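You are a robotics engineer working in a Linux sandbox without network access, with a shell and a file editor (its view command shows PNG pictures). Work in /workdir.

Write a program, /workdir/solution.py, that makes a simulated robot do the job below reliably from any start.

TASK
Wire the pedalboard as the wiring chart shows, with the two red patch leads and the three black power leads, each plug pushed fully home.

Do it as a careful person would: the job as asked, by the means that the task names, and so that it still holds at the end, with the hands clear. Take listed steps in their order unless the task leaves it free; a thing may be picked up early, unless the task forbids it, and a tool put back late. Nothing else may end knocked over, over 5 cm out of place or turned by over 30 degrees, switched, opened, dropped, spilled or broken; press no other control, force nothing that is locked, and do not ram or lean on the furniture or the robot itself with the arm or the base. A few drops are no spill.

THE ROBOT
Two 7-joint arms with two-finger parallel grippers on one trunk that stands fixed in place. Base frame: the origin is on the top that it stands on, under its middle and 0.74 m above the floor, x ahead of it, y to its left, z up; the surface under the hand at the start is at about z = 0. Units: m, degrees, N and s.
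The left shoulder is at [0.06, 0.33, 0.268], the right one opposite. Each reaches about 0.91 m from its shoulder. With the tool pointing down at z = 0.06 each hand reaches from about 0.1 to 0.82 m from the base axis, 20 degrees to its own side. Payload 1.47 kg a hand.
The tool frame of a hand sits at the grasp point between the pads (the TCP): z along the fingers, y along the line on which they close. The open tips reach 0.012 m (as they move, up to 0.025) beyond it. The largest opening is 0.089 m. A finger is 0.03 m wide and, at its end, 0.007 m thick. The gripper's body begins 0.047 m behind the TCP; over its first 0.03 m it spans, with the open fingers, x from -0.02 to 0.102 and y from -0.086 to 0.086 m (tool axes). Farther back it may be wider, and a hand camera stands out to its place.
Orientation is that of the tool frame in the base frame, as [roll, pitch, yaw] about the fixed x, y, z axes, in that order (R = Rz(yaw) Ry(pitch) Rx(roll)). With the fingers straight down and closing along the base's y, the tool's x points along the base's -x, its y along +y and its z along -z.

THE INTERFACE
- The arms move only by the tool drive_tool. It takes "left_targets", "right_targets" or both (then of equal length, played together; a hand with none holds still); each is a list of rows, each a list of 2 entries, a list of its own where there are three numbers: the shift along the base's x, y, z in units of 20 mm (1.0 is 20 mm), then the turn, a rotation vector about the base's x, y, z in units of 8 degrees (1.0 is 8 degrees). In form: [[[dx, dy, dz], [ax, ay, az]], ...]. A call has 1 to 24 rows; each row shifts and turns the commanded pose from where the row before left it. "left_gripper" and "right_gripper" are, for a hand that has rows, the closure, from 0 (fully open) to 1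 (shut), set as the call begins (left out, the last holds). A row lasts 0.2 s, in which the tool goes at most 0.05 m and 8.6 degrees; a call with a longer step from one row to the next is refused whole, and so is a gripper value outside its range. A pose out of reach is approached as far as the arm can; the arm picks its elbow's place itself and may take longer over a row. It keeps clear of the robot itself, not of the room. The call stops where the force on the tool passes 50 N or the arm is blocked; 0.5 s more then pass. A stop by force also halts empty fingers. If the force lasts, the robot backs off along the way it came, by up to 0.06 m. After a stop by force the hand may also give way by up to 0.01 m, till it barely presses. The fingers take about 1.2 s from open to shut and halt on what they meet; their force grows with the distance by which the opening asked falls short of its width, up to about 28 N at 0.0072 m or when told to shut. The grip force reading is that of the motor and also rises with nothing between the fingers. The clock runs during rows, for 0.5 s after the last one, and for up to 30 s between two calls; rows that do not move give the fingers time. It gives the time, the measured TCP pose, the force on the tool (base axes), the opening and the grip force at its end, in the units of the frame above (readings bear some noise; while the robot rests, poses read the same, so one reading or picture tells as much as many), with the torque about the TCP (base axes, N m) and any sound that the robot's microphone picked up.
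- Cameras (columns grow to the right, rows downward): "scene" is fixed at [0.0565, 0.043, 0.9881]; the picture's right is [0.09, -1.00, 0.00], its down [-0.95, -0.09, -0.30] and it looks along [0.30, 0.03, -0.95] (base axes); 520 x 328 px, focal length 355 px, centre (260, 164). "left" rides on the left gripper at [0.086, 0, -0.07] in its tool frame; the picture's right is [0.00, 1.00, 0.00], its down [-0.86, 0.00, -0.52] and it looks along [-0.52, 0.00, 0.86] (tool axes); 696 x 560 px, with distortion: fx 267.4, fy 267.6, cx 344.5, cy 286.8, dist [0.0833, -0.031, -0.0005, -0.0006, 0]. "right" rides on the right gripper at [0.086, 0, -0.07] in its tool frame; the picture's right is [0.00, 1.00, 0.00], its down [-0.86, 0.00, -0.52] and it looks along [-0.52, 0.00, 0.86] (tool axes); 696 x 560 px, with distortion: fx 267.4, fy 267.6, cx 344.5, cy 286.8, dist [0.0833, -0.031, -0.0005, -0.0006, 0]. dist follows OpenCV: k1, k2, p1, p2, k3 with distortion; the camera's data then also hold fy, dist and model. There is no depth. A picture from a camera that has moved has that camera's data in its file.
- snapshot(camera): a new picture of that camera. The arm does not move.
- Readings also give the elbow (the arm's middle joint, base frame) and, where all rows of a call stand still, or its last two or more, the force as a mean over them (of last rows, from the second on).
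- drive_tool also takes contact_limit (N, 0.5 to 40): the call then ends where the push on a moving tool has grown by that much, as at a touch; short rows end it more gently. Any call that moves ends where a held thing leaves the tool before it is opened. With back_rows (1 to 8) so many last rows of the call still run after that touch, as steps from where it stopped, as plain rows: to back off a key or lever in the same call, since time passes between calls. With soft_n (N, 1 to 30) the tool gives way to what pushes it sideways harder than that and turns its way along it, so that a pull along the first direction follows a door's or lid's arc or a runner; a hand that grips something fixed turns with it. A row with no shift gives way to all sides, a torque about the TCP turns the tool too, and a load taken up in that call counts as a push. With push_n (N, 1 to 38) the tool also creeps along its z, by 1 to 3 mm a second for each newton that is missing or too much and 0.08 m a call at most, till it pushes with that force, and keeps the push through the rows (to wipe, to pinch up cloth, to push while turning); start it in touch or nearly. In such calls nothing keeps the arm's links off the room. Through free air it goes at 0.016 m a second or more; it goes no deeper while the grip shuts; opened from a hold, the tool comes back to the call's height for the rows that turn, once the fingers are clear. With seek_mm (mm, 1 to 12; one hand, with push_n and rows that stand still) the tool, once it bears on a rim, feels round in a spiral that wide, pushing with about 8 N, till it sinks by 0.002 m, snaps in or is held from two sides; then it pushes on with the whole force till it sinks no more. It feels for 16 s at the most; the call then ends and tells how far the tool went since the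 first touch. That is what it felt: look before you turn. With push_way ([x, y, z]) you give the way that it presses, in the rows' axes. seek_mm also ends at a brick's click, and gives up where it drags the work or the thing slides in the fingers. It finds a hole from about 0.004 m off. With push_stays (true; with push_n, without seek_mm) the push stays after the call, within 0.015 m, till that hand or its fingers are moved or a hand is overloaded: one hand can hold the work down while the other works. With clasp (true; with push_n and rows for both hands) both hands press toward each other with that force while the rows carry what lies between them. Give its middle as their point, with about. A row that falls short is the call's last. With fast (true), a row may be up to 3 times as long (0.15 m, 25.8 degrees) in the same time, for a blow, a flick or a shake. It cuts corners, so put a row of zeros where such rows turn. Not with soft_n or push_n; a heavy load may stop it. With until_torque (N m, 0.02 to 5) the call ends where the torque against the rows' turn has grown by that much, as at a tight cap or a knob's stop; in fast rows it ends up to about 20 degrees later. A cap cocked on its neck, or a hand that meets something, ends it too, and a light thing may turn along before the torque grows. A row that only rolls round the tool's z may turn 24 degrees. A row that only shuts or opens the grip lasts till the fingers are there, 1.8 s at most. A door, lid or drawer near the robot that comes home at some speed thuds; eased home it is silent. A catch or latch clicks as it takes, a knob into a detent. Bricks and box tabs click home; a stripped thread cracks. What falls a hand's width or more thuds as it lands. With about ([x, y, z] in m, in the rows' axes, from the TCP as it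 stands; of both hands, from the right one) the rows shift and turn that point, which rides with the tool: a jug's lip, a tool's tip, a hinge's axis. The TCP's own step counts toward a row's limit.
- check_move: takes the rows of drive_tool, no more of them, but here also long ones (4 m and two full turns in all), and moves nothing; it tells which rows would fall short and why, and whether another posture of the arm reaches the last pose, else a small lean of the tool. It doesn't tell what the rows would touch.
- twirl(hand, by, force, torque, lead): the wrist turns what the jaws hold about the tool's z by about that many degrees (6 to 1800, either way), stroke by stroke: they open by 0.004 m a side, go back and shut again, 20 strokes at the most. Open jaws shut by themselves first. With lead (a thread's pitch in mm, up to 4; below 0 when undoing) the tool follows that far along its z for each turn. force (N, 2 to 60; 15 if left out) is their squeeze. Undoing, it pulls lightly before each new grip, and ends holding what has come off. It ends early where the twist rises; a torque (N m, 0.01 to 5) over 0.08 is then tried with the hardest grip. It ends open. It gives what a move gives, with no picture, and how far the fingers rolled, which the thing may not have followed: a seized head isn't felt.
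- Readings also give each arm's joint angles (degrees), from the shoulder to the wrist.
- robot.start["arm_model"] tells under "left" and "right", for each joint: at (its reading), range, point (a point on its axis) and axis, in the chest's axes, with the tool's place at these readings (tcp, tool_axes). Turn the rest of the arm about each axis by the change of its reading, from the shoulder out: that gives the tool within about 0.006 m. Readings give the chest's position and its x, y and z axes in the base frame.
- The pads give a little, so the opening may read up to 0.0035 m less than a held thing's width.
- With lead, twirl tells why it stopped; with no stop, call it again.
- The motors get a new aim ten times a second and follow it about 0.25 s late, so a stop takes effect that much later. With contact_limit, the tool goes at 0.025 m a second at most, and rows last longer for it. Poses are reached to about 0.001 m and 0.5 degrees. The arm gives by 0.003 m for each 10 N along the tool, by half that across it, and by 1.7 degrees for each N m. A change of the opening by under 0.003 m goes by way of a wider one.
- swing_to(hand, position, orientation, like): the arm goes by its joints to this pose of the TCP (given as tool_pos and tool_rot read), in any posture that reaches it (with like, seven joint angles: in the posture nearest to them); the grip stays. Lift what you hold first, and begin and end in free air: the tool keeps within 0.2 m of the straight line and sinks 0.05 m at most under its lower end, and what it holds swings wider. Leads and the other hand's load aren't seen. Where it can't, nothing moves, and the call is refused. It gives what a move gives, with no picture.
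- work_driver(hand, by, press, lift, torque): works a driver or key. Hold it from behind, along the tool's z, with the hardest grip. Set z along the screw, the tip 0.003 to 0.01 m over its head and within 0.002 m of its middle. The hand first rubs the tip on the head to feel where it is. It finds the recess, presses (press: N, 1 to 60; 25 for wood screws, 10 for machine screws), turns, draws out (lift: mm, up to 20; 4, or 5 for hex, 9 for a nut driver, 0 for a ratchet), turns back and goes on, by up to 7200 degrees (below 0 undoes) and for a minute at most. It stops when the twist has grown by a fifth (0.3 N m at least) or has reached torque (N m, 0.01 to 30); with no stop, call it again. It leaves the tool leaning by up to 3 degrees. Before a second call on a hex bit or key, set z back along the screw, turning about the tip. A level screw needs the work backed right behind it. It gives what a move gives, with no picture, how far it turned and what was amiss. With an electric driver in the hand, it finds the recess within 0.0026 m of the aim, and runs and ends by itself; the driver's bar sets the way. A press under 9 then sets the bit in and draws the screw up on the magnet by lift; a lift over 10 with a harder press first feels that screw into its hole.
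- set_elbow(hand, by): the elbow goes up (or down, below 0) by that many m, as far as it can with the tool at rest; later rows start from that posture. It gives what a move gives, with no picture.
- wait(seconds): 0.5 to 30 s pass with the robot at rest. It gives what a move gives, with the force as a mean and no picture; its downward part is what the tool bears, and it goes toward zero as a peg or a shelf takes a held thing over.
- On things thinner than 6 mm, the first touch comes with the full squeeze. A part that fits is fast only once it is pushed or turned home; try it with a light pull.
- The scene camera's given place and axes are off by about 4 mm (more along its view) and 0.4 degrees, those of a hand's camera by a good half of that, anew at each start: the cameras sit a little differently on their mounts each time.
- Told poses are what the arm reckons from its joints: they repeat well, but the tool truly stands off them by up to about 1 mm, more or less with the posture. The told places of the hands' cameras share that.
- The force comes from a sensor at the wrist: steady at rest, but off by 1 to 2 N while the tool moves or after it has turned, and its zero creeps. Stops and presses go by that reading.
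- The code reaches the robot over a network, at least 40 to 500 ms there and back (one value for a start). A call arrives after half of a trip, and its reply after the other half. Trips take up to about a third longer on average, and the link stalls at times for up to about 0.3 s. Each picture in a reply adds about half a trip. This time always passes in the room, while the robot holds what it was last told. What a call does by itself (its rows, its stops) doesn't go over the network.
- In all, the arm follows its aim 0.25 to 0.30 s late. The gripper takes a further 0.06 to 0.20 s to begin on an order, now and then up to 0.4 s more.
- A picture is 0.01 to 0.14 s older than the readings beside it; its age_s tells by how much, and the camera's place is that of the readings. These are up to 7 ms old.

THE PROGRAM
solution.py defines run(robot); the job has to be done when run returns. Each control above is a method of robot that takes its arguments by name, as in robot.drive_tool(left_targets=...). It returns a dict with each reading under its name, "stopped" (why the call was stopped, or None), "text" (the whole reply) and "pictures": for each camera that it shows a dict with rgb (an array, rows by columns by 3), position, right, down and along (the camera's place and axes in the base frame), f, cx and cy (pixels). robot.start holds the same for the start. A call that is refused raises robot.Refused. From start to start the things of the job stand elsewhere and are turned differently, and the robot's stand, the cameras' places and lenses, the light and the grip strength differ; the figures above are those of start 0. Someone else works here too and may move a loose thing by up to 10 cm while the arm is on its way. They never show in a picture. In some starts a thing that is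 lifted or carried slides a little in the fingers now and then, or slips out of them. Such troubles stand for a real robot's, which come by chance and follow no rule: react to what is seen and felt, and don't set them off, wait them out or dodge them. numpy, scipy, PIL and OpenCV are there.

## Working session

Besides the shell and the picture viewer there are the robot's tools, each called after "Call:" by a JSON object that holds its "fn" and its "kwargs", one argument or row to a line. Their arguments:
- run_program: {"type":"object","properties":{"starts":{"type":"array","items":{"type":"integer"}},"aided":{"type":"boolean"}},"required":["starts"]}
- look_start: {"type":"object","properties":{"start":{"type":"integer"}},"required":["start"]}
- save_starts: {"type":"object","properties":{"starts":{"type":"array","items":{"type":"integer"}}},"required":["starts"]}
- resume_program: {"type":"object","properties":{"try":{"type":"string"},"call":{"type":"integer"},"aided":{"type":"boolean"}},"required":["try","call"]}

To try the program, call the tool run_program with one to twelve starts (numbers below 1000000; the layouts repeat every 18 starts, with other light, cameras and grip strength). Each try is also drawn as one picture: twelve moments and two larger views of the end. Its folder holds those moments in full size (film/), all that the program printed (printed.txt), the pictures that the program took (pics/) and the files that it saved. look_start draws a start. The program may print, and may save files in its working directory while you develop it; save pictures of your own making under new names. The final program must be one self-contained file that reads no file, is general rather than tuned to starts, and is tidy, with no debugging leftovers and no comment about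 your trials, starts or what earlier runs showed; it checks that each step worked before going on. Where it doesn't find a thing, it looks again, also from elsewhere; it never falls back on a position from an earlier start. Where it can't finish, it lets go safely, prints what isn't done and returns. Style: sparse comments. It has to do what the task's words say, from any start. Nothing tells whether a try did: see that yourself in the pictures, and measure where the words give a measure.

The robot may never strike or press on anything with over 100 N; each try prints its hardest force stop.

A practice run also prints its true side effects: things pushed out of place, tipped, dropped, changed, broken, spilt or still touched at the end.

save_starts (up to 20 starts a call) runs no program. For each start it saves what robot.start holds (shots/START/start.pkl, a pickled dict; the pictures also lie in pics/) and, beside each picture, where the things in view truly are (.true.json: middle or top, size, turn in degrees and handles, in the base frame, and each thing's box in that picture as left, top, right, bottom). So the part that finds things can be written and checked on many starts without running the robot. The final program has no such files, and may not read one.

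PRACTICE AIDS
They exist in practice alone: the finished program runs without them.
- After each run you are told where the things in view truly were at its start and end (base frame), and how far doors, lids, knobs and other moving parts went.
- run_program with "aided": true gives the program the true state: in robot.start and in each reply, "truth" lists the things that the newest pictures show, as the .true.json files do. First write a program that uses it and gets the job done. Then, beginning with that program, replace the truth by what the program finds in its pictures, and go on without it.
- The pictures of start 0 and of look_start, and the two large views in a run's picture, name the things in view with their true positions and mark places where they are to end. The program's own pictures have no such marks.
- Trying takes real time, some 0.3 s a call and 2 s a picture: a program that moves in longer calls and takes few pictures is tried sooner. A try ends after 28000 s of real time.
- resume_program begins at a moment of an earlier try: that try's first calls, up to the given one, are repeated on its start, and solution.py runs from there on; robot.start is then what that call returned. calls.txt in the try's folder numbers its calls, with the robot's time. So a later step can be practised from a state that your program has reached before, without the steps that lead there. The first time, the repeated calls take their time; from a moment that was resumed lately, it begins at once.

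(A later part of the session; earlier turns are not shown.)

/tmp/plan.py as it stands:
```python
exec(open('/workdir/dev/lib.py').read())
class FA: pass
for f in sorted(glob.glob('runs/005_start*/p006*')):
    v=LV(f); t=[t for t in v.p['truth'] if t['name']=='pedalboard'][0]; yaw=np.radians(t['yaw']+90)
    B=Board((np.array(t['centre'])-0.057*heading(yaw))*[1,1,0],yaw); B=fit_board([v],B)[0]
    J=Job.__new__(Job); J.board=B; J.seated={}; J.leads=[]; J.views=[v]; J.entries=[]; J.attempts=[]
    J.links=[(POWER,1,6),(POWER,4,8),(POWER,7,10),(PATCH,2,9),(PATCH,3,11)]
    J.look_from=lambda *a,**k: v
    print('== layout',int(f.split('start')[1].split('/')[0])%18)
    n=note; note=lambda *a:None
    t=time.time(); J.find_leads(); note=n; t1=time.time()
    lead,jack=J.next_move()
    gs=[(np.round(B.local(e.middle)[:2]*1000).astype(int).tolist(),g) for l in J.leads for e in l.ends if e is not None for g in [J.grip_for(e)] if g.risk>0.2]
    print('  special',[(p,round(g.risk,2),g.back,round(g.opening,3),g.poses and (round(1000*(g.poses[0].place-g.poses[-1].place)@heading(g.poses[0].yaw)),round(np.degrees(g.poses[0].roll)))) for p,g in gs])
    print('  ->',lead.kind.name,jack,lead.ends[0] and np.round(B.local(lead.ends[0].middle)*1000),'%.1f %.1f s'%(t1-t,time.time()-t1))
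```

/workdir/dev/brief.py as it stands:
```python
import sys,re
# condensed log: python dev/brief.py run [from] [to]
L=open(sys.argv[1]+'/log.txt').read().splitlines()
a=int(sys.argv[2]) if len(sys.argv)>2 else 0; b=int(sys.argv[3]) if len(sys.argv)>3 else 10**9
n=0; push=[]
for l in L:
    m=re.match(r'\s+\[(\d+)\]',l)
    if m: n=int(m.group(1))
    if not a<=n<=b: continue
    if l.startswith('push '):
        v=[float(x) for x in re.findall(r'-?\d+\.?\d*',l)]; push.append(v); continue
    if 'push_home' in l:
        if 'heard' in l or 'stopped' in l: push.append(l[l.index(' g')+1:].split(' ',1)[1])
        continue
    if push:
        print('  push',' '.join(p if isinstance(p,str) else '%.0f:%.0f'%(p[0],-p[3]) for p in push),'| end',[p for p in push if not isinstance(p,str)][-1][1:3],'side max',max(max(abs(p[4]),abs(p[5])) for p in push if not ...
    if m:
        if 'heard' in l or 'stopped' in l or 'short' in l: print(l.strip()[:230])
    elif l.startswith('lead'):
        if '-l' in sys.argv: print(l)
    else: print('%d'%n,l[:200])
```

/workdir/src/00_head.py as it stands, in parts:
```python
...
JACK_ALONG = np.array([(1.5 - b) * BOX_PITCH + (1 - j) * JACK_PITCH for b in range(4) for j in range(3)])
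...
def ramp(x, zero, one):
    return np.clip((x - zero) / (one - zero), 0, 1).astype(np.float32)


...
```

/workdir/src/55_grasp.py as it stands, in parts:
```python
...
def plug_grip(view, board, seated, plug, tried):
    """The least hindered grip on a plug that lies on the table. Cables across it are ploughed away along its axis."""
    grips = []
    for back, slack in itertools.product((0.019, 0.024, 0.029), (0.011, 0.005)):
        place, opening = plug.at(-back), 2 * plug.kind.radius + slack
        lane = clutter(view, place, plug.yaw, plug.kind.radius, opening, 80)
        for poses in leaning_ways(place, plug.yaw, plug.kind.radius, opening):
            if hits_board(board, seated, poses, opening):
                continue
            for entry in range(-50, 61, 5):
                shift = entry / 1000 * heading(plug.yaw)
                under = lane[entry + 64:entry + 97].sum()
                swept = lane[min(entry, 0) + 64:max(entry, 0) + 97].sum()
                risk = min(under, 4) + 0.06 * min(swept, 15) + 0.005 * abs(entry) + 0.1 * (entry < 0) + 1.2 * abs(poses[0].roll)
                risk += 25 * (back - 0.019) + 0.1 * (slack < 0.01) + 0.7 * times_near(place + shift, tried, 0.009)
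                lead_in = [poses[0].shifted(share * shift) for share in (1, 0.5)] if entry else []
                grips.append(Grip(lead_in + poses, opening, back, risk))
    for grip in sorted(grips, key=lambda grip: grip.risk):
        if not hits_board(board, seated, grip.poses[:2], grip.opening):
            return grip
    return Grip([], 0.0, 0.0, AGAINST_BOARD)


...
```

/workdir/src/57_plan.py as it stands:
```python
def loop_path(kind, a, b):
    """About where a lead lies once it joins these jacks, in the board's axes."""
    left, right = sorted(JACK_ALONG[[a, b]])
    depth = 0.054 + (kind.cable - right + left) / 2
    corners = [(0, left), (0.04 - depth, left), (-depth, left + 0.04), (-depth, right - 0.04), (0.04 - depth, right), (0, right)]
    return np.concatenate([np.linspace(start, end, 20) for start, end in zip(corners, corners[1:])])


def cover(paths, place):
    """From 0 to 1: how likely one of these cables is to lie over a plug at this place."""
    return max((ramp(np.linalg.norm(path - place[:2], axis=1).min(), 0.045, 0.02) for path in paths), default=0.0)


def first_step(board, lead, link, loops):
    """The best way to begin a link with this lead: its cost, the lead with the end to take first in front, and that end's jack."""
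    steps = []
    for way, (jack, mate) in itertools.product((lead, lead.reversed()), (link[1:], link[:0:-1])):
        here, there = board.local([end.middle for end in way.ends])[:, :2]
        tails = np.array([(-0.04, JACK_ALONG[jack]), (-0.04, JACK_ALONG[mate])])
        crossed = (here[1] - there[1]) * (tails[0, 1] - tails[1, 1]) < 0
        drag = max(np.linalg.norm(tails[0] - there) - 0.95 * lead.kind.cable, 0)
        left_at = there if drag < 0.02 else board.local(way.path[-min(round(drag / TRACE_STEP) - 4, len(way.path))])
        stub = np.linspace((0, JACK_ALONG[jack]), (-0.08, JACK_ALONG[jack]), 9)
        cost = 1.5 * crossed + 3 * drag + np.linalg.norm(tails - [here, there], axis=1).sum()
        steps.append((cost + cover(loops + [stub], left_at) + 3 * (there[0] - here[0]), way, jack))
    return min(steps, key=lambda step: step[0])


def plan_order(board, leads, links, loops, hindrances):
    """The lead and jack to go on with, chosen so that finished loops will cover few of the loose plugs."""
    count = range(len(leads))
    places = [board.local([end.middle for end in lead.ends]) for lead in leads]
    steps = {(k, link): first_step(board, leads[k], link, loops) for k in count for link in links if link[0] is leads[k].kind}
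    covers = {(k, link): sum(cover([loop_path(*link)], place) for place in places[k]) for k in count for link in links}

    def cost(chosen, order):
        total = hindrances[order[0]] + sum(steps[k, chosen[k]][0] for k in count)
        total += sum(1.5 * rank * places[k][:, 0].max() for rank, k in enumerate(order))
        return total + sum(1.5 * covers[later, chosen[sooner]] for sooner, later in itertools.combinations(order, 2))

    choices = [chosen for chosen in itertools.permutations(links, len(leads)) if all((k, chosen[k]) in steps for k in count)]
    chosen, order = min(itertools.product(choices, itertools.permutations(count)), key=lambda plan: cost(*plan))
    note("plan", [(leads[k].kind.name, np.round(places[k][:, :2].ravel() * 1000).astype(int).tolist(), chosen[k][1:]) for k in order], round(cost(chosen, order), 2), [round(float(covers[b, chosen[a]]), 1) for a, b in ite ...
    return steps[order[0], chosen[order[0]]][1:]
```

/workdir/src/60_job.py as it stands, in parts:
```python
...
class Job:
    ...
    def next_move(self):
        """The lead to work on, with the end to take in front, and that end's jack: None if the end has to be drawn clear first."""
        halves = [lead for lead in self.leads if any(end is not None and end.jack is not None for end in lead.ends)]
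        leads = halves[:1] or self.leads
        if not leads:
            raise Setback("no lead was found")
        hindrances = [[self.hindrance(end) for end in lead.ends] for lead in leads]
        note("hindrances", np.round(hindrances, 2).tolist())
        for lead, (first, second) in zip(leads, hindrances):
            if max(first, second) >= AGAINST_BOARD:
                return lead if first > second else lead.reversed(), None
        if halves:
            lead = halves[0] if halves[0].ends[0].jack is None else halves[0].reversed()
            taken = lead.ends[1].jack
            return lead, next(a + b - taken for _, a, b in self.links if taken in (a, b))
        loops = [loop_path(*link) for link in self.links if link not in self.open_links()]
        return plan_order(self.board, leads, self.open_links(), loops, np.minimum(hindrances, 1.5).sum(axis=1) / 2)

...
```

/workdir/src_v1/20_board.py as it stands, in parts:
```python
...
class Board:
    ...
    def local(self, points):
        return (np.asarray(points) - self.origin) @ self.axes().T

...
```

```bash
cd /workdir && python - <<'E'
p='src/57_plan.py'; s=open(p).read()
s=s.replace('''def first_step(''','''def trapping(path, loop, link):
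    """How badly a loop traps a lead that lies on this path and will make this link: most near the board, and if it has to double back."""
    total = 0.0
    for leg in loop[[0, -1], 1]:
        crossings = path[1:][np.diff(path[:, 1] > leg), 0]
        if len(crossings):
            offsets = JACK_ALONG[list(link[1:])] - leg
            doubling = ramp(abs(offsets).min(), -0.05, 0.12) * (offsets.prod() > 0)
            total += ramp(crossings.max(), loop[:, 0].min() - 0.02, -0.03) ** 2 * (0.4 + 1.5 * doubling)
    return total


def first_step(''')
s=s.replace('''    covers = {(k, link): sum(cover([loop_path(*link)], place) for place in places[k]) for k in count for link in links}
''','''    harms = {(k, link, sooner): 1.5 * sum(cover([loop_path(*sooner)], place) for place in places[k])
             + trapping(board.local(leads[k].path), loop_path(*sooner), link) for k, link in steps for sooner in links}
''')
s=s.replace('''        total += sum(1.5 * rank * places[k][:, 0].max() for rank, k in enumerate(order))
        return total + sum(1.5 * covers[later, chosen[sooner]] for sooner, later in itertools.combinations(order, 2))
''','''        total += sum(rank * places[k][:, 0].max() for rank, k in enumerate(order))
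        return total + sum(harms[later, chosen[later], chosen[sooner]] for sooner, later in itertools.combinations(order, 2))
''')
s=s.replace("round(float(covers[b, chosen[a]]), 1)","round(float(harms[b, chosen[b], chosen[a]]), 1)")
s=s.replace('''        steps.append((cost + cover(loops + [stub], left_at) + 3 * (there[0] - here[0]), way, jack))''','''        cost += sum(trapping(board.local(lead.path), loop, link) for loop in loops)
        steps.append((cost + cover(loops + [stub], left_at) + 3 * (there[0] - here[0]), way, jack))''')
s=s.replace("chosen so that finished loops will cover few of the loose plugs","chosen so that finished loops will hinder the later leads least")
open(p,'w').write(s)
p='src/55_grasp.py'; s=open(p).read()
s=s.replace("opening, 80)","opening, 116)").replace("range(-50, 61, 5)","range(-100, 61, 5)").replace("lane[entry + 64:entry + 97]","lane[entry + 100:entry + 133]").replace("lane[min(entry, 0) + 64:max(entry, 0) + 97]","lane[min(entry, 0) + 100:max(entry, 0) + 133]")
open(p,'w').write(s)
p='src/60_job.py'; s=open(p).read()
s=s.replace('np.round(hindrances, 2).tolist()','np.round(np.array(hindrances, float), 2).tolist()')
open(p,'w').write(s)
E
python /tmp/plan.py 2>&1 | grep -v hindr | sed 's/np.float..//g' | cut -c1-330; sh dev/build.sh
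```

```text
== layout 1
plan [('black', [-54, 75, 22, -290], (4, 8)), ('black', [-112, 121, -80, -241], (7, 10)), ('red', [-131, -256, -68, 203], (3, 11)), ('red', [-179, -165, -120, 295], (2, 9)), ('black', [-236, -120, -233, 250], (1, 6))] 1.09 [0.2, 0.3, 0.0, 0.0, 0.3, 0.6, 0.0, 0.0, 0.0, 0.0]
  special [([-54, 75], (0.73), 0.019, 0.022, (40, 0))]
  -> black 8 [  22. -290.    6.] 4.2 1.1 s
== layout 2
plan [('black', [-40, 131, -91, -238], (4, 8)), ('black', [-159, -108, -63, 248], (1, 6)), ('red', [-133, -223, -97, 241], (2, 9)), ('red', [-208, -235, -175, 229], (3, 11)), ('black', [-244, -212, -199, 155], (7, 10))] -0.38 [0.1, 0.1, 0.0, 0.0, 0.2, 0.0, 0.0, 0.0, 0.0, 0.0]
  special []
  -> black 4 [-40. 131.   6.] 4.1 1.1 s
== layout 3
plan [('black', [-184, 262, -137, -113], (1, 6)), ('black', [-51, -297, -70, 80], (4, 8)), ('red', [-86, 209, -106, -265], (2, 9)), ('red', [-167, -332, -271, 112], (3, 11)), ('black', [-233, -212, -212, 165], (7, 10))] 0.77 [0.2, 0.8, 0.0, 0.0, 0.2, 0.0, 0.0, 0.0, 0.0, 0.0]
  special []
  -> black 6 [-137. -113.    6.] 3.6 1.1 s
== layout 5
plan [('black', [-59, -167, -302, 10], (1, 6)), ('black', [-128, 312, -118, -65], (4, 8)), ('red', [-94, -182, -94, 292], (2, 9)), ('red', [-181, 155, -85, -308], (3, 11)), ('black', [-232, 222, -222, -155], (7, 10))] 0.09 [0.1, 0.3, 0.0, 0.0, 0.2, 0.0, 0.0, 0.0, 0.0, 0.0]
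  special [([-94, -182], (0.98), 0.019, 0.019, (-45, 0)), ([-118, -65], (0.58), 0.019, 0.016, (-30, 0))]
  -> black 6 [ -59. -167.    6.] 3.8 0.9 s
== layout 6
  special [([-60, -153], (0.95), 0.019, 0.016, (45, 0)), ([-21, -70], 10, 0.0, 0.0, [])]
  -> black None [-21. -70.   6.] 3.2 0.7 s
== layout 7
plan [('black', [-123, -220, -68, 140], (7, 10)), ('black', [-142, 50, -21, -301], (4, 8)), ('red', [-68, -299, -100, 164], (3, 11)), ('red', [-116, -372, -237, 75], (2, 9)), ('black', [-200, -211, -155, 154], (1, 6))] 1.15 [0.9, 0.3, 0.0, 0.0, 0.3, 0.0, 0.0, 0.0, 0.0, 0.0]
  special [([-142, 50], (0.94), 0.019, 0.016, (-50, 0))]
  -> black 7 [-68. 140.   6.] 3.7 1.3 s
== layout 9
plan [('black', [-37, 182, -34, -191], (4, 8)), ('red', [-34, -336, -91, 128], (2, 9)), ('black', [-69, 214, -116, -157], (1, 6)), ('red', [-156, 157, -125, -311], (3, 11)), ('black', [-173, -323, -206, 48], (7, 10))] 2.4 [0.4, 0.4, 0.0, 0.0, 0.9, 0.0, 0.0, 0.1, 0.0, 0.0]
  special [([-91, 128], (0.77), 0.019, 0.025, (-50, 0)), ([-37, 182], (0.27), 0.019, 0.016, (0, -8)), ([-34, -191], (1.64), 0.019, 0.016, (-75, 8)), ([-116, -157], (0.81), 0.019, 0.016, (-60, 0))]
  -> black 8 [ -34. -191.    6.] 3.0 1.2 s
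== layout 11
plan [('black', [-35, -320, -51, 51], (7, 10)), ('black', [-28, 224, -59, -148], (4, 8)), ('red', [-145, -295, -98, 170], (3, 11)), ('black', [-178, -271, -229, 96], (1, 6)), ('red', [-232, 279, -183, -185], (2, 9))] 1.7 [1.5, 0.1, 0.0, 0.0, 0.1, 0.0, 0.0, 0.0, 0.0, 0.0]
  special [([-51, 51], (0.64), 0.019, 0.016, (40, 0)), ([-28, 224], (0.31), 0.019, 0.022, (0, -15))]
  -> black 10 [ -35. -320.    6.] 3.1 0.9 s
== layout 12
plan [('black', [-37, 182, -34, -193], (1, 6)), ('black', [-103, 249, -103, -126], (4, 8)), ('red', [-75, 186, -93, -285], (2, 9)), ('red', [-147, -185, -139, 287], (3, 11)), ('black', [-239, 242, -196, -132], (7, 10))] 2.56 [0.3, 1.6, 0.0, 0.0, 0.3, 0.0, 0.0, 0.0, 0.0, 0.0]
  special [([-34, -193], (0.27), 0.019, 0.016, (0, 8))]
  -> black 6 [ -34. -193.    6.] 3.1 0.9 s
== layout 14
plan [('black', [-65, -208, -56, 171], (4, 8)), ('black', [-50, -51, -104, 321], (1, 6)), ('red', [-139, 236, -129, -236], (2, 9)), ('red', [-173, -159, -178, 316], (3, 11)), ('black', [-242, 213, -232, -165], (7, 10))] 0.53 [0.5, 0.1, 0.0, 0.0, 0.1, 0.0, 0.0, 0.0, 0.0, 0.0]
  special [([-50, -51], (0.69), 0.019, 0.022, (-20, 0))]
  -> black 4 [-56. 171.   6.] 3.6 1.1 s
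== layout 15
  special []
  -> black None None 8.6 1.0 s
== layout 16
plan [('black', [-57, -183, -35, 192], (4, 8)), ('black', [-48, 203, -126, -151], (1, 6)), ('red', [-79, 234, -96, -233], (2, 9)), ('red', [-166, 296, -161, -168], (3, 11)), ('black', [-181, -47, -118, 311], (7, 10))] 1.72 [0.1, 0.3, 0.0, 0.6, 0.4, 0.0, 0.0, 0.0, 0.0, 0.0]
  special [([-48, 203], (2.92), 0.029, 0.016, (0, 0)), ([-35, 192], (0.67), 0.024, 0.016, (-10, -8))]
  -> black 4 [-35. 192.   6.] 3.1 1.2 s
```

Call:
{"fn": "run_program", "kwargs": {
  "starts": [21,30],
  "aided": true
}}

```text
start 21: the program ran to its end; ended at 1006 s after 605 calls; force stops 0; side effects: none; picture: runs/008_start21/film.png
truly, at the start (base frame, m): red patch lead middle [0.346, -0.011, 0.003]; patch plug middle [0.34, 0.231, 0.007], turned 9.0 degrees; patch plug middle [0.351, -0.253, 0.007], turned 175.0 degrees; red patch lead middle [0.266, -0.087, 0.004]; patch plug middle [0.158, 0.12, 0.007], turned 37.0 degrees; patch plug middle [0.297, -0.324, 0.007], turned -177.0 degrees; black power lead middle [0.386, -0.089, 0.002]; power plug middle [0.364, 0.096, 0.005], turned -174.0 degrees; power plug middle [0.407, -0.275, 0.005], turned 7.0 degrees; black power lead middle [0.276, 0.086, 0.002]; power plug middle [0.24, 0.269, 0.005], turned -169.0 degrees; power plug middle [0.31, -0.098, 0.005], turned 11.0 degrees; black power lead middle [0.218, -0.016, 0.002]; power plug middle [0.218, 0.171, 0.005], turned -180.0 degrees; power plug middle [0.222, -0.203, 0.005], turned 1.0 degrees; pedalboard middle [0.495, 0.025, 0.039], turned -87.0 degrees
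truly, at the end (base frame, m): red patch lead middle [0.321, 0.017, 0.015]; patch plug middle [0.424, 0.16, 0.034], turned 84.0 degrees; patch plug middle [0.44, -0.118, 0.034], turned -89.0 degrees; red patch lead middle [0.257, -0.097, 0.009]; patch plug middle [0.241, 0.091, 0.007], turned -27.0 degrees; patch plug middle [0.446, -0.183, 0.034], turned -87.0 degrees; black power lead middle [0.331, -0.007, 0.014]; power plug middle [0.418, 0.077, 0.034], turned -86.0 degrees; power plug middle [0.427, -0.069, 0.034], turned 101.0 degrees; black power lead middle [0.331, 0.085, 0.017]; power plug middle [0.413, 0.192, 0.034], turned -81.0 degrees; power plug middle [0.424, -0.003, 0.034], turned 100.0 degrees; black power lead middle [0.333, -0.111, 0.019]; power plug middle [0.426, -0.036, 0.034], turned 81.0 degrees; power plug middle [0.433, -0.151, 0.034], turned 117.0 degrees
Trying again: the left hand didn't get there: None
Trying again: a lead is out of reach
Trying again: the left hand didn't get there: None
Trying again: the jack FUZZ OUT wasn't seen
Trying again: the jack FUZZ OUT wasn't seen
Trying again: the jack FUZZ OUT wasn't seen
Trying again: the jack FUZZ OUT wasn't seen
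Trying again: the jack ECHO IN wasn't seen
Trying again: the left hand didn't get there: None
Trying again: the left hand didn't get there: None
Trying again: the left hand didn't get there: None
Trying again: the left hand didn't get there: None
Trying again: the left hand didn't get there: None
Trying again: the jack ECHO IN wasn't seen
Trying again: the jack ECHO IN wasn't seen
Trying again: the jack ECHO IN wasn't seen
Trying again: the jack ECHO IN wasn't seen
Trying again: the jack ECHO IN wasn't seen
Trying again: the jack ECHO IN wasn't seen
Trying again: the jack ECHO IN wasn't seen
Not done: the red lead from ECHO IN to FUZZ OUT

start 30: the program ran to its end; ended at 843 s after 411 calls; force stops 0; side effects: pressed on wally+ with the arm or base; picture: runs/008_start30/film.png
truly, at the start (base frame, m): red patch lead middle [0.263, 0.08, 0.003]; patch plug middle [0.439, 0.247, 0.007], turned -38.0 degrees; patch plug middle [0.087, -0.086, 0.007], turned 126.0 degrees; red patch lead middle [0.29, 0.191, 0.003]; patch plug middle [0.461, 0.362, 0.007], turned -35.0 degrees; patch plug middle [0.117, 0.021, 0.007], turned 120.0 degrees; black power lead middle [0.327, 0.078, 0.002]; power plug middle [0.456, 0.213, 0.005], turned 136.0 degrees; power plug middle [0.198, -0.057, 0.005], turned -43.0 degrees; black power lead middle [0.325, 0.173, 0.002]; power plug middle [0.456, 0.307, 0.005], turned 135.0 degrees; power plug middle [0.196, 0.039, 0.005], turned -44.0 degrees; black power lead middle [0.238, 0.248, 0.002]; power plug middle [0.353, 0.395, 0.005], turned 142.0 degrees; power plug middle [0.125, 0.099, 0.005], turned -37.0 degrees; wiring chart middle [0.558, -0.097, 0.191], turned -133.0 degrees
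truly, at the end (base frame, m): red patch lead middle [0.269, 0.072, 0.005]; patch plug middle [0.394, 0.274, 0.007], turned -25.0 degrees; patch plug middle [0.103, -0.103, 0.007], turned 136.0 degrees; red patch lead middle [0.29, 0.191, 0.003]; patch plug middle [0.461, 0.362, 0.007], turned -29.0 degrees; patch plug middle [0.117, 0.021, 0.007], turned 110.0 degrees; black power lead middle [0.329, 0.201, 0.01]; power plug middle [0.485, 0.245, 0.006], turned -89.0 degrees; power plug middle [0.31, 0.073, 0.007], turned -133.0 degrees; black power lead middle [0.282, 0.148, 0.006]; power plug middle [0.356, 0.316, 0.006], turned -36.0 degrees; power plug middle [0.279, -0.029, 0.021], turned -161.0 degrees; black power lead middle [0.238, 0.248, 0.002]; power plug middle [0.353, 0.395, 0.005], turned 142.0 degrees; power plug middle [0.125, 0.099, 0.005], turned -37.0 degrees
Trying again: the plug has moved
Trying again: the plug isn't held
Trying again: a lead is out of reach
Trying again: a lead is out of reach
Trying again: a lead is out of reach
Trying again: a lead is out of reach
Trying again: the plug has moved
Trying again: the plug has moved
Trying again: the plug has moved
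Trying again: a lead is out of reach
Trying again: a lead is out of reach
Trying again: a lead is out of reach
Trying again: a lead is out of reach
Trying again: a lead is out of reach
Trying again: a lead is out of reach
Trying again: a lead is out of reach
Trying again: a lead is out of reach
Trying again: a lead is out of reach
Trying again: a lead is out of reach
Trying again: a lead is out of reach
Trying again: a lead is out of reach
Trying again: a lead is out of reach
Trying again: a lead is out of reach
Trying again: a lead is out of reach
Trying again: a lead is out of reach
Trying again: a lead is out of reach
Trying again: a lead is out of reach
Trying again: a lead is out of reach
Trying again: a lead is out of reach
Trying again: a lead is out of reach
Trying again: a lead is out of reach
Trying again: the plug isn't held
Trying again: the plug didn't go into SUPPLY 9 V
Trying again: the plug isn't held
Not done: the black lead from TUNER DC to SUPPLY 9 V
Not done: the red lead from TUNER OUT to FUZZ IN
Not done: the red lead from ECHO IN to FUZZ OUT
Not done: the black lead from ECHO DC to SUPPLY 18 V
Not done: the black lead from SUPPLY 12 V to FUZZ DC
```

```bash
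cd /workdir; python dev/brief.py runs/008_start21 0 420 | grep -v "standing\|hindr\| plan" | cut -c1-230; tail -1 runs/008_start21/log.txt
```

```text
10 camera right [-2.   5.   4.6] [0, 1, 2, 3, 4, 5, 6, 7, 8, 9, 10, 11]
15 camera left [ 1.4  1.4 -3.6] [0, 1, 2, 3, 4, 5, 6, 7, 8, 9, 10, 11]
17 MOVE black 6 [-135. -111.]
21 hover [1.4 1.5 0. ] 0.0 1.0 back 0.019 open 0.016 entry 0 roll 0 risk 0.1
27 jacks 6 [7, 8, 9, 10, 11] [-0.8  3.2  0. ] -0.02
  push -16:-0 -12:-0 -10:-0 -9:2 -8:4 -7:7 -5:6 -4:7 -2:6 heard: snap 0:6 | end [-2.5, -0.9] side max 4.4
42 MOVE black 1 [-183.  265.]
46 hover [0.5 1.9 0. ] -0.5 1.0 back 0.019 open 0.022 entry 0 roll 0 risk 0.0
[47] 77s come_down l [227.8, 317.8, 119.0] [-180.0, -22.9, -77.5] J[-35,-68,12,181,33,77,-120] F[0.5, 0.1, -0.7] g22.3 left hand out of reach, approached as far as the arm can: row 1 (row 1: the arm would meet the robot's body; sh
47 SETBACK the left hand didn't get there: None
51 MOVE black 1 [-184.  267.]
[52] check ['left_targets'] "left hand would fall short: row 4 (row 4: the arm would meet the robot's body; short by 0.025 m and 0.0 degrees; another posture of the arm reaches the last pose)"
[54] check ['right_targets'] 'right hand would fall short: row 4, 6 (row 4: joint 7 at its end (1 is at the shoulder); short by 0.003 m and 1.0 degrees; another posture of the arm reaches the last pose)'
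54 SETBACK a lead is out of reach
58 MOVE black 1 [-183.  264.]
62 hover [0.9 2.1 0. ] 0.0 1.0 back 0.019 open 0.022 entry 10 roll 0 risk 0.05
[63] 106s come_down l [226.4, 319.3, 119.7] [179.8, -24.0, -77.0] J[-38,-67,12,181,34,78,-122] F[0.6, -0.2, -0.2] g21.7 left hand out of reach, approached as far as the arm can: row 1 (row 1: the arm would meet the robot's body; s
63 SETBACK the left hand didn't get there: None
67 MOVE black None [-185.  266.]
67 draw out [-178.  221.   26.] 99 back 0.024 risk 0.17 to [-133.  199.   26.] 99
77 MOVE black 1 [-140.  246.]
80 hover [1.2 0.1 0. ] 1.0 1.0 back 0.019 open 0.022 entry 0 roll 0 risk 0.0
86 jacks 1 [0, 3, 4, 5, 7] [0.2 0.1 0. ] -0.24
  push -17:-0 -13:-0 -10:-0 -9:-0 -8:2 -6:3 -5:6 -4:8 -2:6 heard: snap 0:7 | end [-0.4, -1.1] side max 4.4
101 MOVE black 8 [ -50. -296.]
105 hover [0.7 2.8 0. ] 2.0 1.0 back 0.019 open 0.022 entry 0 roll 0 risk 0.0
111 jacks 8 [8, 9, 10, 11] [-0.8  1.9  0. ] -0.01
  push -15:-0 -11:-0 -9:1 -8:3 -7:4 -6:6 -5:7 heard: snap -2:5 | end [-1.4, -0.6] side max 3.0
124 MOVE black 4 [-68. 118.]
128 hover [1.3 0.1 0. ] 0.0 1.0 back 0.019 open 0.016 entry 0 roll 0 risk 0.1
134 jacks 4 [0, 2, 3, 7, 9, 10] [0.2 0.1 0. ] -0.33
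  push -16:-0 -12:0 -10:-0 -8:1 -7:2 -6:4 -5:5 -4:7 heard: snap -1:6 | end [-0.7, -0.9] side max 2.7
148 MOVE red 2 [-85. 208.]
151 hover [ 1.2 -2.2  0. ] -2.0 0.98 back 0.019 open 0.025 entry 0 roll 0 risk 0.0
157 jacks 2 [0, 5, 7] [-0.3 -0.1  0. ] -0.3
  push -33:-0 -30:-0 -28:0 -26:1 -24:1 -22:0 -18:1 -16:5 -13:3 -11:3 -10:6 -9:8 -8:10 -8:12 -4:9 -3:9 -1:9 heard: snap 1:9 | end [-0.3, -0.2] side max 3.5
180 MOVE red 9 [-104. -252.]
184 hover [1.2 5.5 0. ] -0.5 0.97 back 0.019 open 0.025 entry 0 roll 0 risk 0.0
190 jacks 9 [7, 10, 11] [-0.4  2.   0. ] -0.15
  push -35:-0 -30:-0 -29:-0 -28:2 -25:1 -22:1 -18:3 -16:3 -12:4 -11:6 -10:9 -9:11 -6:9 -5:9 -3:9 heard: snap -0:9 | end [-1.5, -0.4] side max 2.4
211 MOVE red 11 [-162. -328.]
214 hover [1.  3.1 0. ] -0.5 0.98 back 0.019 open 0.025 entry 0 roll 0 risk 0.0
220 jacks 11 [7] [ 0.  -0.5  0. ] 0.0
222 jacks 11 [7, 10] [-1.1 -0.7  0. ] -0.39
222 outline 0.0 0.0137
222 SETBACK the jack FUZZ OUT wasn't seen
228 MOVE red 11 [-101. -280.]
231 hover [0.1 3.5 0. ] 0.5 0.96 back 0.019 open 0.025 entry 0 roll 0 risk 0.0
237 jacks 11 [7] [-0.5 -0.1  0. ] -0.01
239 jacks 11 [7, 10] [-1.6 -0.3  0. ] -0.52
239 outline 0.51 0.0083
239 SETBACK the jack FUZZ OUT wasn't seen
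245 MOVE black 7 [-211.  163.]
[248] 399s look_from l [215.3, 221.3, 123.3] [179.8, -24.8, -88.5] J[50,-116,-74,181,-58,95,-33] F[0.2, 0.1, 0.0] g21.7 left hand out of reach, approached as far as the arm can: row 9 (row 9: joint 2, 4 at its end (1 is at the sho
249 hover [0.9 1.3 0. ] -1.0 1.0 back 0.019 open 0.022 entry 0 roll 0 risk 0.0
255 jacks 7 [3, 5, 10, 11] [0.1 0.6 0. ] -0.13
  push -16:-0 -12:-0 -10:-0 -8:2 -7:2 -5:5 -4:6 -4:8 heard: snap -0:6 | end [-0.5, -1.1] side max 2.3
269 MOVE black 10 [-237. -214.]
273 hover [0.9 3.  0. ] 2.0 1.0 back 0.019 open 0.022 entry 0 roll 0 risk 0.0
279 jacks 10 [5] [-0.8 -1.7  0. ] 0.0
281 jacks 10 [10] [-1.4  1.   0. ] -0.04
  push -16:-0 -12:0 -10:0 -8:2 -8:4 -6:6 -5:6 -3:6 heard: snap -2:6 | end [-0.3, -0.9] side max 1.9
295 MOVE red 11 [-138. -266.]
298 hover [0.2 3.5 0. ] -0.5 0.98 back 0.019 open 0.025 entry 0 roll 0 risk 0.0
304 jacks 11 [5] [-0.3 -3.1  0. ] 0.0
306 jacks 11 [] [0. 0. 0.] 0.0
306 outline 0.47 0.009
306 SETBACK the jack FUZZ OUT wasn't seen
312 MOVE red 11 [ -90. -253.]
315 hover [0.6 2.4 0. ] 0.5 0.97 back 0.019 open 0.025 entry 0 roll 0 risk 0.0
321 jacks 11 [5] [-0.2 -3.6  0. ] 0.0
323 jacks 11 [] [0. 0. 0.] 0.0
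323 outline 0.0 0.0114
323 SETBACK the jack FUZZ OUT wasn't seen
329 MOVE red 11 [-139. -254.]
332 hover [0.5 3.1 0. ] -0.5 0.98 back 0.019 open 0.025 entry 0 roll 0 risk 0.0
338 jacks 11 [5] [ 0.4 -2.6  0. ] -0.0
340 jacks 11 [11] [-1.1  0.5  0. ] -0.04
  push -34:-0 -30:0 -28:1 -26:0 -24:2 -20:1 -18:5 -15:3 -13:3 -12:5 -11:8 -10:11 -7:9 -6:9 -3:9 -2:9 heard: snap 0:9 | end [-0.8, -0.7] side max 3.4
362 MOVE red 3 [-284.  136.]
[365] 563s look_from l [151.6, 239.5, 240.9] [-179.9, -16.6, -81.8] J[64,-104,-18,168,-13,99,-20] F[0.1, 0.0, -0.1] g22.0 left hand out of reach, approached as far as the arm can: row 7 (row 7: the arm would meet the robot's body;
366 hover [ 3.7 -2.4  0. ] 0.5 0.94 back 0.019 open 0.025 entry 0 roll 0 risk 0.0
[370] 573s pick_up l [161.3, 113.6, 99.8] [179.7, -18.1, -61.1] J[113,-108,-72,181,-86,96,50] F[0.4, 0.1, -0.1] g13.6 left hand out of reach, approached as far as the arm can: row 7 (row 7: joint 4 at its end (1 is at the shoulder
372 jacks 3 [0, 5] [ 0.6 -0.3  0. ] -0.2
374 jacks 3 [0, 5] [ 1.  -0.1  0. ] -0.32
374 outline 0.45 0.0146
374 SETBACK the jack ECHO IN wasn't seen
[376] 586s recover l [199.3, 135.1, 26.2] [179.9, 4.9, -61.1] J[125,-79,-87,164,-80,83,47] F[-0.7, -0.2, 1.0] g13.6 stopped in row 6 (left hand): the force on the tool changed by as much as was asked; the commanded pose now lies o
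382 MOVE red 3 [-239.  142.]
[384] 604s look_from l [222.5, 160.2, 141.5] [-179.9, -25.3, -90.7] J[13,-65,18,179,46,63,-90] F[-0.3, 0.0, 0.4] g22.0 left hand out of reach, approached as far as the arm can: row 13 (row 13: the arm would meet the robot's body; 
385 hover [2.4 0.1 0. ] 2.5 0.41 back 0.019 open 0.025 entry 0 roll 0 risk 0.0
[386] 606s come_down l [193.6, 142.8, 89.6] [-179.9, 0.4, -68.8] J[15,-50,49,171,44,56,-45] F[-0.2, -0.2, 0.1] g24.8 left hand out of reach, approached as far as the arm can: row 6 (row 6: the arm would meet the robot's body; shor
386 SETBACK the left hand didn't get there: None
390 MOVE red 3 [-239.  141.]
[392] 617s look_from l [220.7, 161.8, 141.1] [-180.0, -25.2, -90.6] J[10,-66,21,179,48,66,-92] F[-0.3, 0.0, -0.2] g22.0 left hand out of reach, approached as far as the arm can: row 12 (row 12: the arm would meet the robot's body;
393 hover [ 2.1 -0.7  0. ] 1.0 0.45 back 0.019 open 0.025 entry 10 roll 0 risk 0.05
[394] 619s come_down l [214.8, 159.5, 134.3] [-179.8, -19.3, -86.3] J[12,-68,28,179,48,65,-81] F[-0.4, 0.1, 0.3] g24.8 left hand out of reach, approached as far as the arm can: row 2 (row 2: the arm would meet the robot's body; sh
394 SETBACK the left hand didn't get there: None
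398 MOVE red 3 [-239.  142.]
[400] 629s look_from l [221.4, 161.6, 141.2] [180.0, -25.1, -90.7] J[9,-66,21,179,48,65,-92] F[-0.2, 0.0, 0.0] g22.0 left hand out of reach, approached as far as the arm can: row 12 (row 12: the arm would meet the robot's body; sh
401 hover [1.8 0.5 0. ] 1.0 0.46 back 0.019 open 0.025 entry 20 roll 0 risk 0.1
[402] 631s come_down l [214.0, 161.6, 134.4] [180.0, -19.6, -86.5] J[12,-69,27,179,48,65,-82] F[-0.1, 0.0, 0.6] g24.8 left hand out of reach, approached as far as the arm can: row 2 (row 2: the arm would meet the robot's body; sho
402 SETBACK the left hand didn't get there: None
406 MOVE red None [-239.  141.]
406 draw out [-226.   97.   26.] 111 back 0.024 risk 0.17 to [-177.   94.   26.] 111
416 MOVE red 3 [-190.  145.]
[418] 665s look_from l [243.1, 196.2, 122.9] [-180.0, -25.2, -90.5] J[-1,-58,20,178,48,63,-105] F[0.0, 0.2, 0.3] g21.7 left hand out of reach, approached as far as the arm can: row 12 (row 12: the arm would meet the robot's body; 
419 hover [ 2.  -0.4  0. ] 0.5 0.99 back 0.019 open 0.025 entry 0 roll 0 risk 0.0
[420] 668s come_down l [241.4, 149.3, 54.9] [179.9, 0.3, -86.7] J[-6,-36,62,168,49,43,-76] F[0.0, 0.5, 0.2] g24.8 left hand out of reach, approached as far as the arm can: row 6 (row 6: the arm would meet the robot's body; short b
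420 SETBACK the left hand didn't get there: None
real 1500 cpu 117
```

```bash
cd /workdir && head -75 runs/008_start30/log.txt | grep -v "^lead" | cut -c1-330
```

```text
   [1] 1s prepare l [410.8, 431.4, 393.5] [-179.8, 0.0, 180.0] J[-51,-24,26,110,10,92,154] F[-0.2, -0.2, -0.1] g21.5 r [460.7, -40.2, 437.9] [-179.9, -0.1, -180.0] J[29,8,8,72,-1,100,-143] F[0.3, 0.1, 0.1] g21.5 
   [2] 4s park l [210.4, 359.4, 480.0] [179.9, -0.1, -122.8] J[-95,-62,18,108,21,131,165] F[0.2, -0.1, 0.2] g21.5 
   [3] 6s look_from r [374.8, 0.1, 379.0] [-179.9, -7.7, 179.9] J[32,2,12,89,5,95,-136] F[0.2, -0.2, 0.0] g22.0 
   [4] snapshot right find_board
   [5] 8s look_from r [326.8, 120.9, 372.2] [-180.0, -14.1, 180.0] J[40,19,18,69,6,100,-121] F[0.6, 0.1, 0.7] g22.0 
   [6] snapshot right find_board
   [7] 13s look_from r [405.2, 7.4, 348.8] [179.9, 46.0, 135.4] J[47,7,19,97,-45,95,-65] F[-3.0, 1.1, 3.1] g22.0 
   [8] snapshot right read_links
   [9] 16s look_from r [280.3, 129.1, 160.8] [179.9, -14.6, 135.3] J[38,10,22,119,14,49,-84] F[-1.2, 0.8, 1.3] g22.0 
   [10] snapshot right set_camera
   [11] 19s look_from r [306.4, 103.5, 164.7] [-179.8, 14.6, 135.5] J[48,14,19,111,-20,63,-58] F[-1.9, 0.3, 2.4] g22.0 
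   [12] snapshot right set_camera
camera right [ 1.8 -1.6  0.6] [0, 1, 2, 3, 4, 5, 6, 7, 8, 9, 10, 11]
   [13] 24s park r [210.0, -359.9, 480.9] [179.9, -0.2, 122.9] J[41,-55,-14,110,-14,123,-98] F[-1.8, 0.9, 2.1] g22.0 
   [14] 27s look_from l [263.6, 184.1, 236.7] [179.8, -11.4, 159.5] J[-92,-116,35,132,50,151,100] F[-0.3, -0.1, 0.1] g21.5 left hand out of reach, approached as far as the arm can: row 11 (row 11: the arm would meet the robot's body; short by 0.009 m and 2.0 degrees)
   [15] snapshot left set_camera
   [16] 29s look_from l [263.5, 184.0, 236.6] [179.9, -11.3, 159.7] J[-92,-116,35,133,50,151,101] F[-0.2, -0.2, 0.4] g21.5 left hand out of reach, approached as far as the arm can: row 1 (row 1: the arm would meet the robot's body; short by 0.023 m and 7.0 degrees)
   [17] snapshot left set_camera
   [18] 31s look_from l [263.6, 184.0, 236.5] [179.9, -11.3, 159.7] J[-92,-116,35,133,50,151,101] F[-0.2, -0.2, 0.2] g21.5 left hand out of reach, approached as far as the arm can: row 1 (row 1: the arm would meet the robot's body; short by 0.015 m and 7.0 degrees)
   [19] snapshot left set_camera
   [20] 34s look_from l [350.8, 62.3, 240.4] [-179.9, -25.2, 135.5] J[-87,-97,52,97,63,143,113] F[-0.5, 0.7, 0.4] g21.5 
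   [21] snapshot left overview
standing {}
hindrances [[0.0, 0.0], [0.0, 0.0], [0.0, 0.0], [0.0, 0.1], [0.27, 0.17]]
plan [('black', [-34, -193, -37, 182], (1, 6)), ('black', [-103, 250, -103, -126], (4, 8)), ('red', [-74, 187, -94, -285], (2, 9)), ('red', [-139, 287, -148, -185], (3, 11)), ('black', [-239, 241, -196, -131], (7, 10))] 2.55 [0.3, 1.6, 0.0, 0.0, 0.3, 0.0, 0.0, 0.0, 0.0, 0.0]
MOVE black 6 [ -34. -193.]
   [22] 43s park l [209.2, 360.8, 480.2] [-179.8, 0.1, -122.5] J[-119,-69,16,106,24,139,143] F[0.3, 0.4, 0.2] g21.5 
   [23] check ['right_targets'] 'every row is in reach'
   [24] 46s look_from r [205.6, -361.9, 480.2] [179.8, 1.2, 121.1] J[74,-63,-17,109,-22,132,-70] F[-2.0, 1.0, 2.5] g22.0 the right forearm leant on something, up to 303 N | hardest press of base, trunk or arm so far: 299 N | stops so far: 1 | stopped in row 1 (right hand): the arm was blocked (forearm on something outside); the 
   [25] snapshot right pick_up
SETBACK the plug has moved
   [26] 48s let_go r [205.5, -361.9, 480.2] [179.8, 1.2, 121.1] J[74,-63,-17,109,-22,132,-70] F[-1.9, 0.8, 2.4] g28.1 hardest press of base, trunk or arm so far: 299 N | stops so far: 1
   [27] 50s let_go r [205.5, -361.9, 510.2] [179.7, 1.1, 121.1] J[74,-59,-16,101,-21,135,-71] F[-1.7, 0.9, 2.6] g28.1 hardest press of base, trunk or arm so far: 299 N | stops so far: 1
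   [28] 53s look_from r [350.4, 58.4, 240.1] [-180.0, -24.9, 135.5] J[146,-14,-98,115,12,62,-94] F[-0.2, 0.6, 1.2] g22.0 hardest press of base, trunk or arm so far: 299 N | stops so far: 1
   [29] snapshot right overview
standing {}
hindrances [[0.05, 0.0], [0.0, 0.0], [0.1, 0.0], [0.0, 0.0], [0.31, 0.27]]
plan [('black', [-34, -193, -37, 181], (1, 6)), ('black', [-102, -125, -102, 249], (4, 8)), ('red', [-93, -285, -74, 186], (2, 9)), ('red', [-139, 285, -147, -185], (3, 11)), ('black', [-195, -131, -238, 241], (7, 10))] 2.64 [0.3, 1.6, 0.0, 0.0, 0.3, 0.0, 0.0, 0.0, 0.0, 0.0]
MOVE black 6 [ -34. -193.]
   [30] check ['right_targets'] 'every row is in reach'
   [31] 60s look_from r [348.1, 59.3, 239.0] [-180.0, -23.1, 135.8] J[144,-37,-87,115,-16,63,-72] F[1.6, 0.4, -0.3] g22.0 the right forearm leant on something, up to 164 N | hardest press of base, trunk or arm so far: 299 N | stops so far: 2 | stopped in row 1 (right hand): the arm was blocked (forearm on something outside); the
   [32] snapshot right pick_up
hover [ 0.8 -0.7  0. ] -2.0 0.99 back 0.019 open 0.022 entry 0 roll 15 risk 0.31
   [33] 65s come_down r [195.7, -51.0, 50.3] [164.9, -0.2, 45.4] J[93,-5,-22,155,-26,38,46] F[-3.5, 1.6, 4.8] g22.0 the right forearm leant on something, up to 29 N | hardest press of base, trunk or arm so far: 299 N | stops so far: 2
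   [34] 67s come_down r [196.1, -50.2, 30.6] [165.0, -0.3, 45.5] J[92,0,-22,155,-26,34,47] F[-0.3, 0.2, 0.2] g22.0 hardest press of base, trunk or arm so far: 299 N | stops so far: 2
   [35] 69s come_down r [186.2, -39.5, 27.2] [179.9, 0.0, 45.3] J[91,-2,-25,160,-3,22,23] F[-0.2, -0.9, 2.2] g22.0 hardest press of base, trunk or arm so far: 299 N | stops so far: 2
   [36] 71s come_down r [186.2, -39.9, 27.1] [-179.9, 0.2, 45.3] J[91,-2,-25,160,-2,22,23] F[0.7, -1.1, 3.8] g10.7 hardest press of base, trunk or arm so far: 299 N | stops so far: 2
   [37] 73s pick_up r [203.3, -22.8, 111.5] [180.0, -22.7, 45.4] J[74,-24,-13,169,-42,17,54] F[1.0, 0.0, -0.7] g10.7 hardest press of base, trunk or arm so far: 299 N | stops so far: 2
   [38] 76s sight_jack r [294.7, 57.8, 117.5] [179.9, 1.0, 110.3] J[112,10,-53,129,10,46,-59] F[1.3, -0.3, -2.4] g10.7 right hand out of reach, approached as far as the arm can: row 11 (row 11: the arm would meet the other arm; short by 0.008 m and 5.0 degrees) | hardest press of base, trunk or arm so far: 299 N | stops so far: 
   [39] snapshot right sight_jack
jacks 6 [2, 3, 4, 5, 10, 11] [0.3 0.2 0. ] -0.14
   [40] 79s insert r [278.3, 31.9, 52.5] [-175.5, -8.2, 110.1] J[102,13,-45,138,33,36,-80] F[1.6, -0.7, -2.0] g10.7 hardest press of base, trunk or arm so far: 299 N | stops so far: 2
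push [-18.6 -46.8  -3.2] [0. 0. 0.]
   [41] 80s push_home r [280.3, 29.4, 52.8] [-175.5, -8.2, 110.1] J[102,13,-45,138,33,36,-81] F[1.8, -0.7, -2.3] g10.7 hardest press of base, trunk or arm so far: 299 N | stops so far: 2
push [-15.5 -47.2  -2.9] [ 0.1  0.1 -0.3]
   [42] 81s push_home r [283.7, 27.3, 52.4] [-175.5, -8.2, 110.1] J[101,13,-45,138,33,36,-81] F[1.8, -0.9, -1.6] g10.7 hardest press of base, trunk or arm so far: 299 N | stops so far: 2
push [-11.6 -46.3  -3.3] [ 0.3 -0.   0.4]
   [43] 82s push_home r [285.5, 25.1, 52.5] [-175.5, -8.2, 110.1] J[101,13,-45,138,33,36,-82] F[2.1, -0.9, -1.8] g10.7 hardest press of base, trunk or arm so far: 299 N | stops so far: 2
push [ -8.7 -46.6  -3.2] [0.5 0.2 0.2]
   [44] 83s push_home r [286.3, 23.9, 53.5] [-175.5, -8.2, 110.1] J[101,13,-46,138,33,36,-82] F[2.1, -1.0, -1.9] g10.7 hardest press of base, trunk or arm so far: 299 N | stops so far: 2
push [ -7.3 -46.9  -2.2] [0.6 0.1 0.1]
   [45] 84s push_home r [288.5, 22.8, 53.4] [-175.5, -8.2, 110.1] J[100,13,-46,138,33,36,-82] F[1.9, -0.6, -2.1] g10.7 hardest press of base, trunk or arm so far: 299 N | stops so far: 2
push [ -5.  -46.2  -2.3] [ 0.1  0.3 -0.1]
   [46] 86s push_home r [289.5, 21.4, 53.2] [-175.5, -8.2, 110.1] J[100,13,-46,138,33,36,-82] F[1.9, -0.4, -1.8] g10.7 hardest press of base, trunk or arm so far: 299 N | stops so far: 2
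push [ -3.3 -46.5  -2.5] [0.  0.4 0.2]
```

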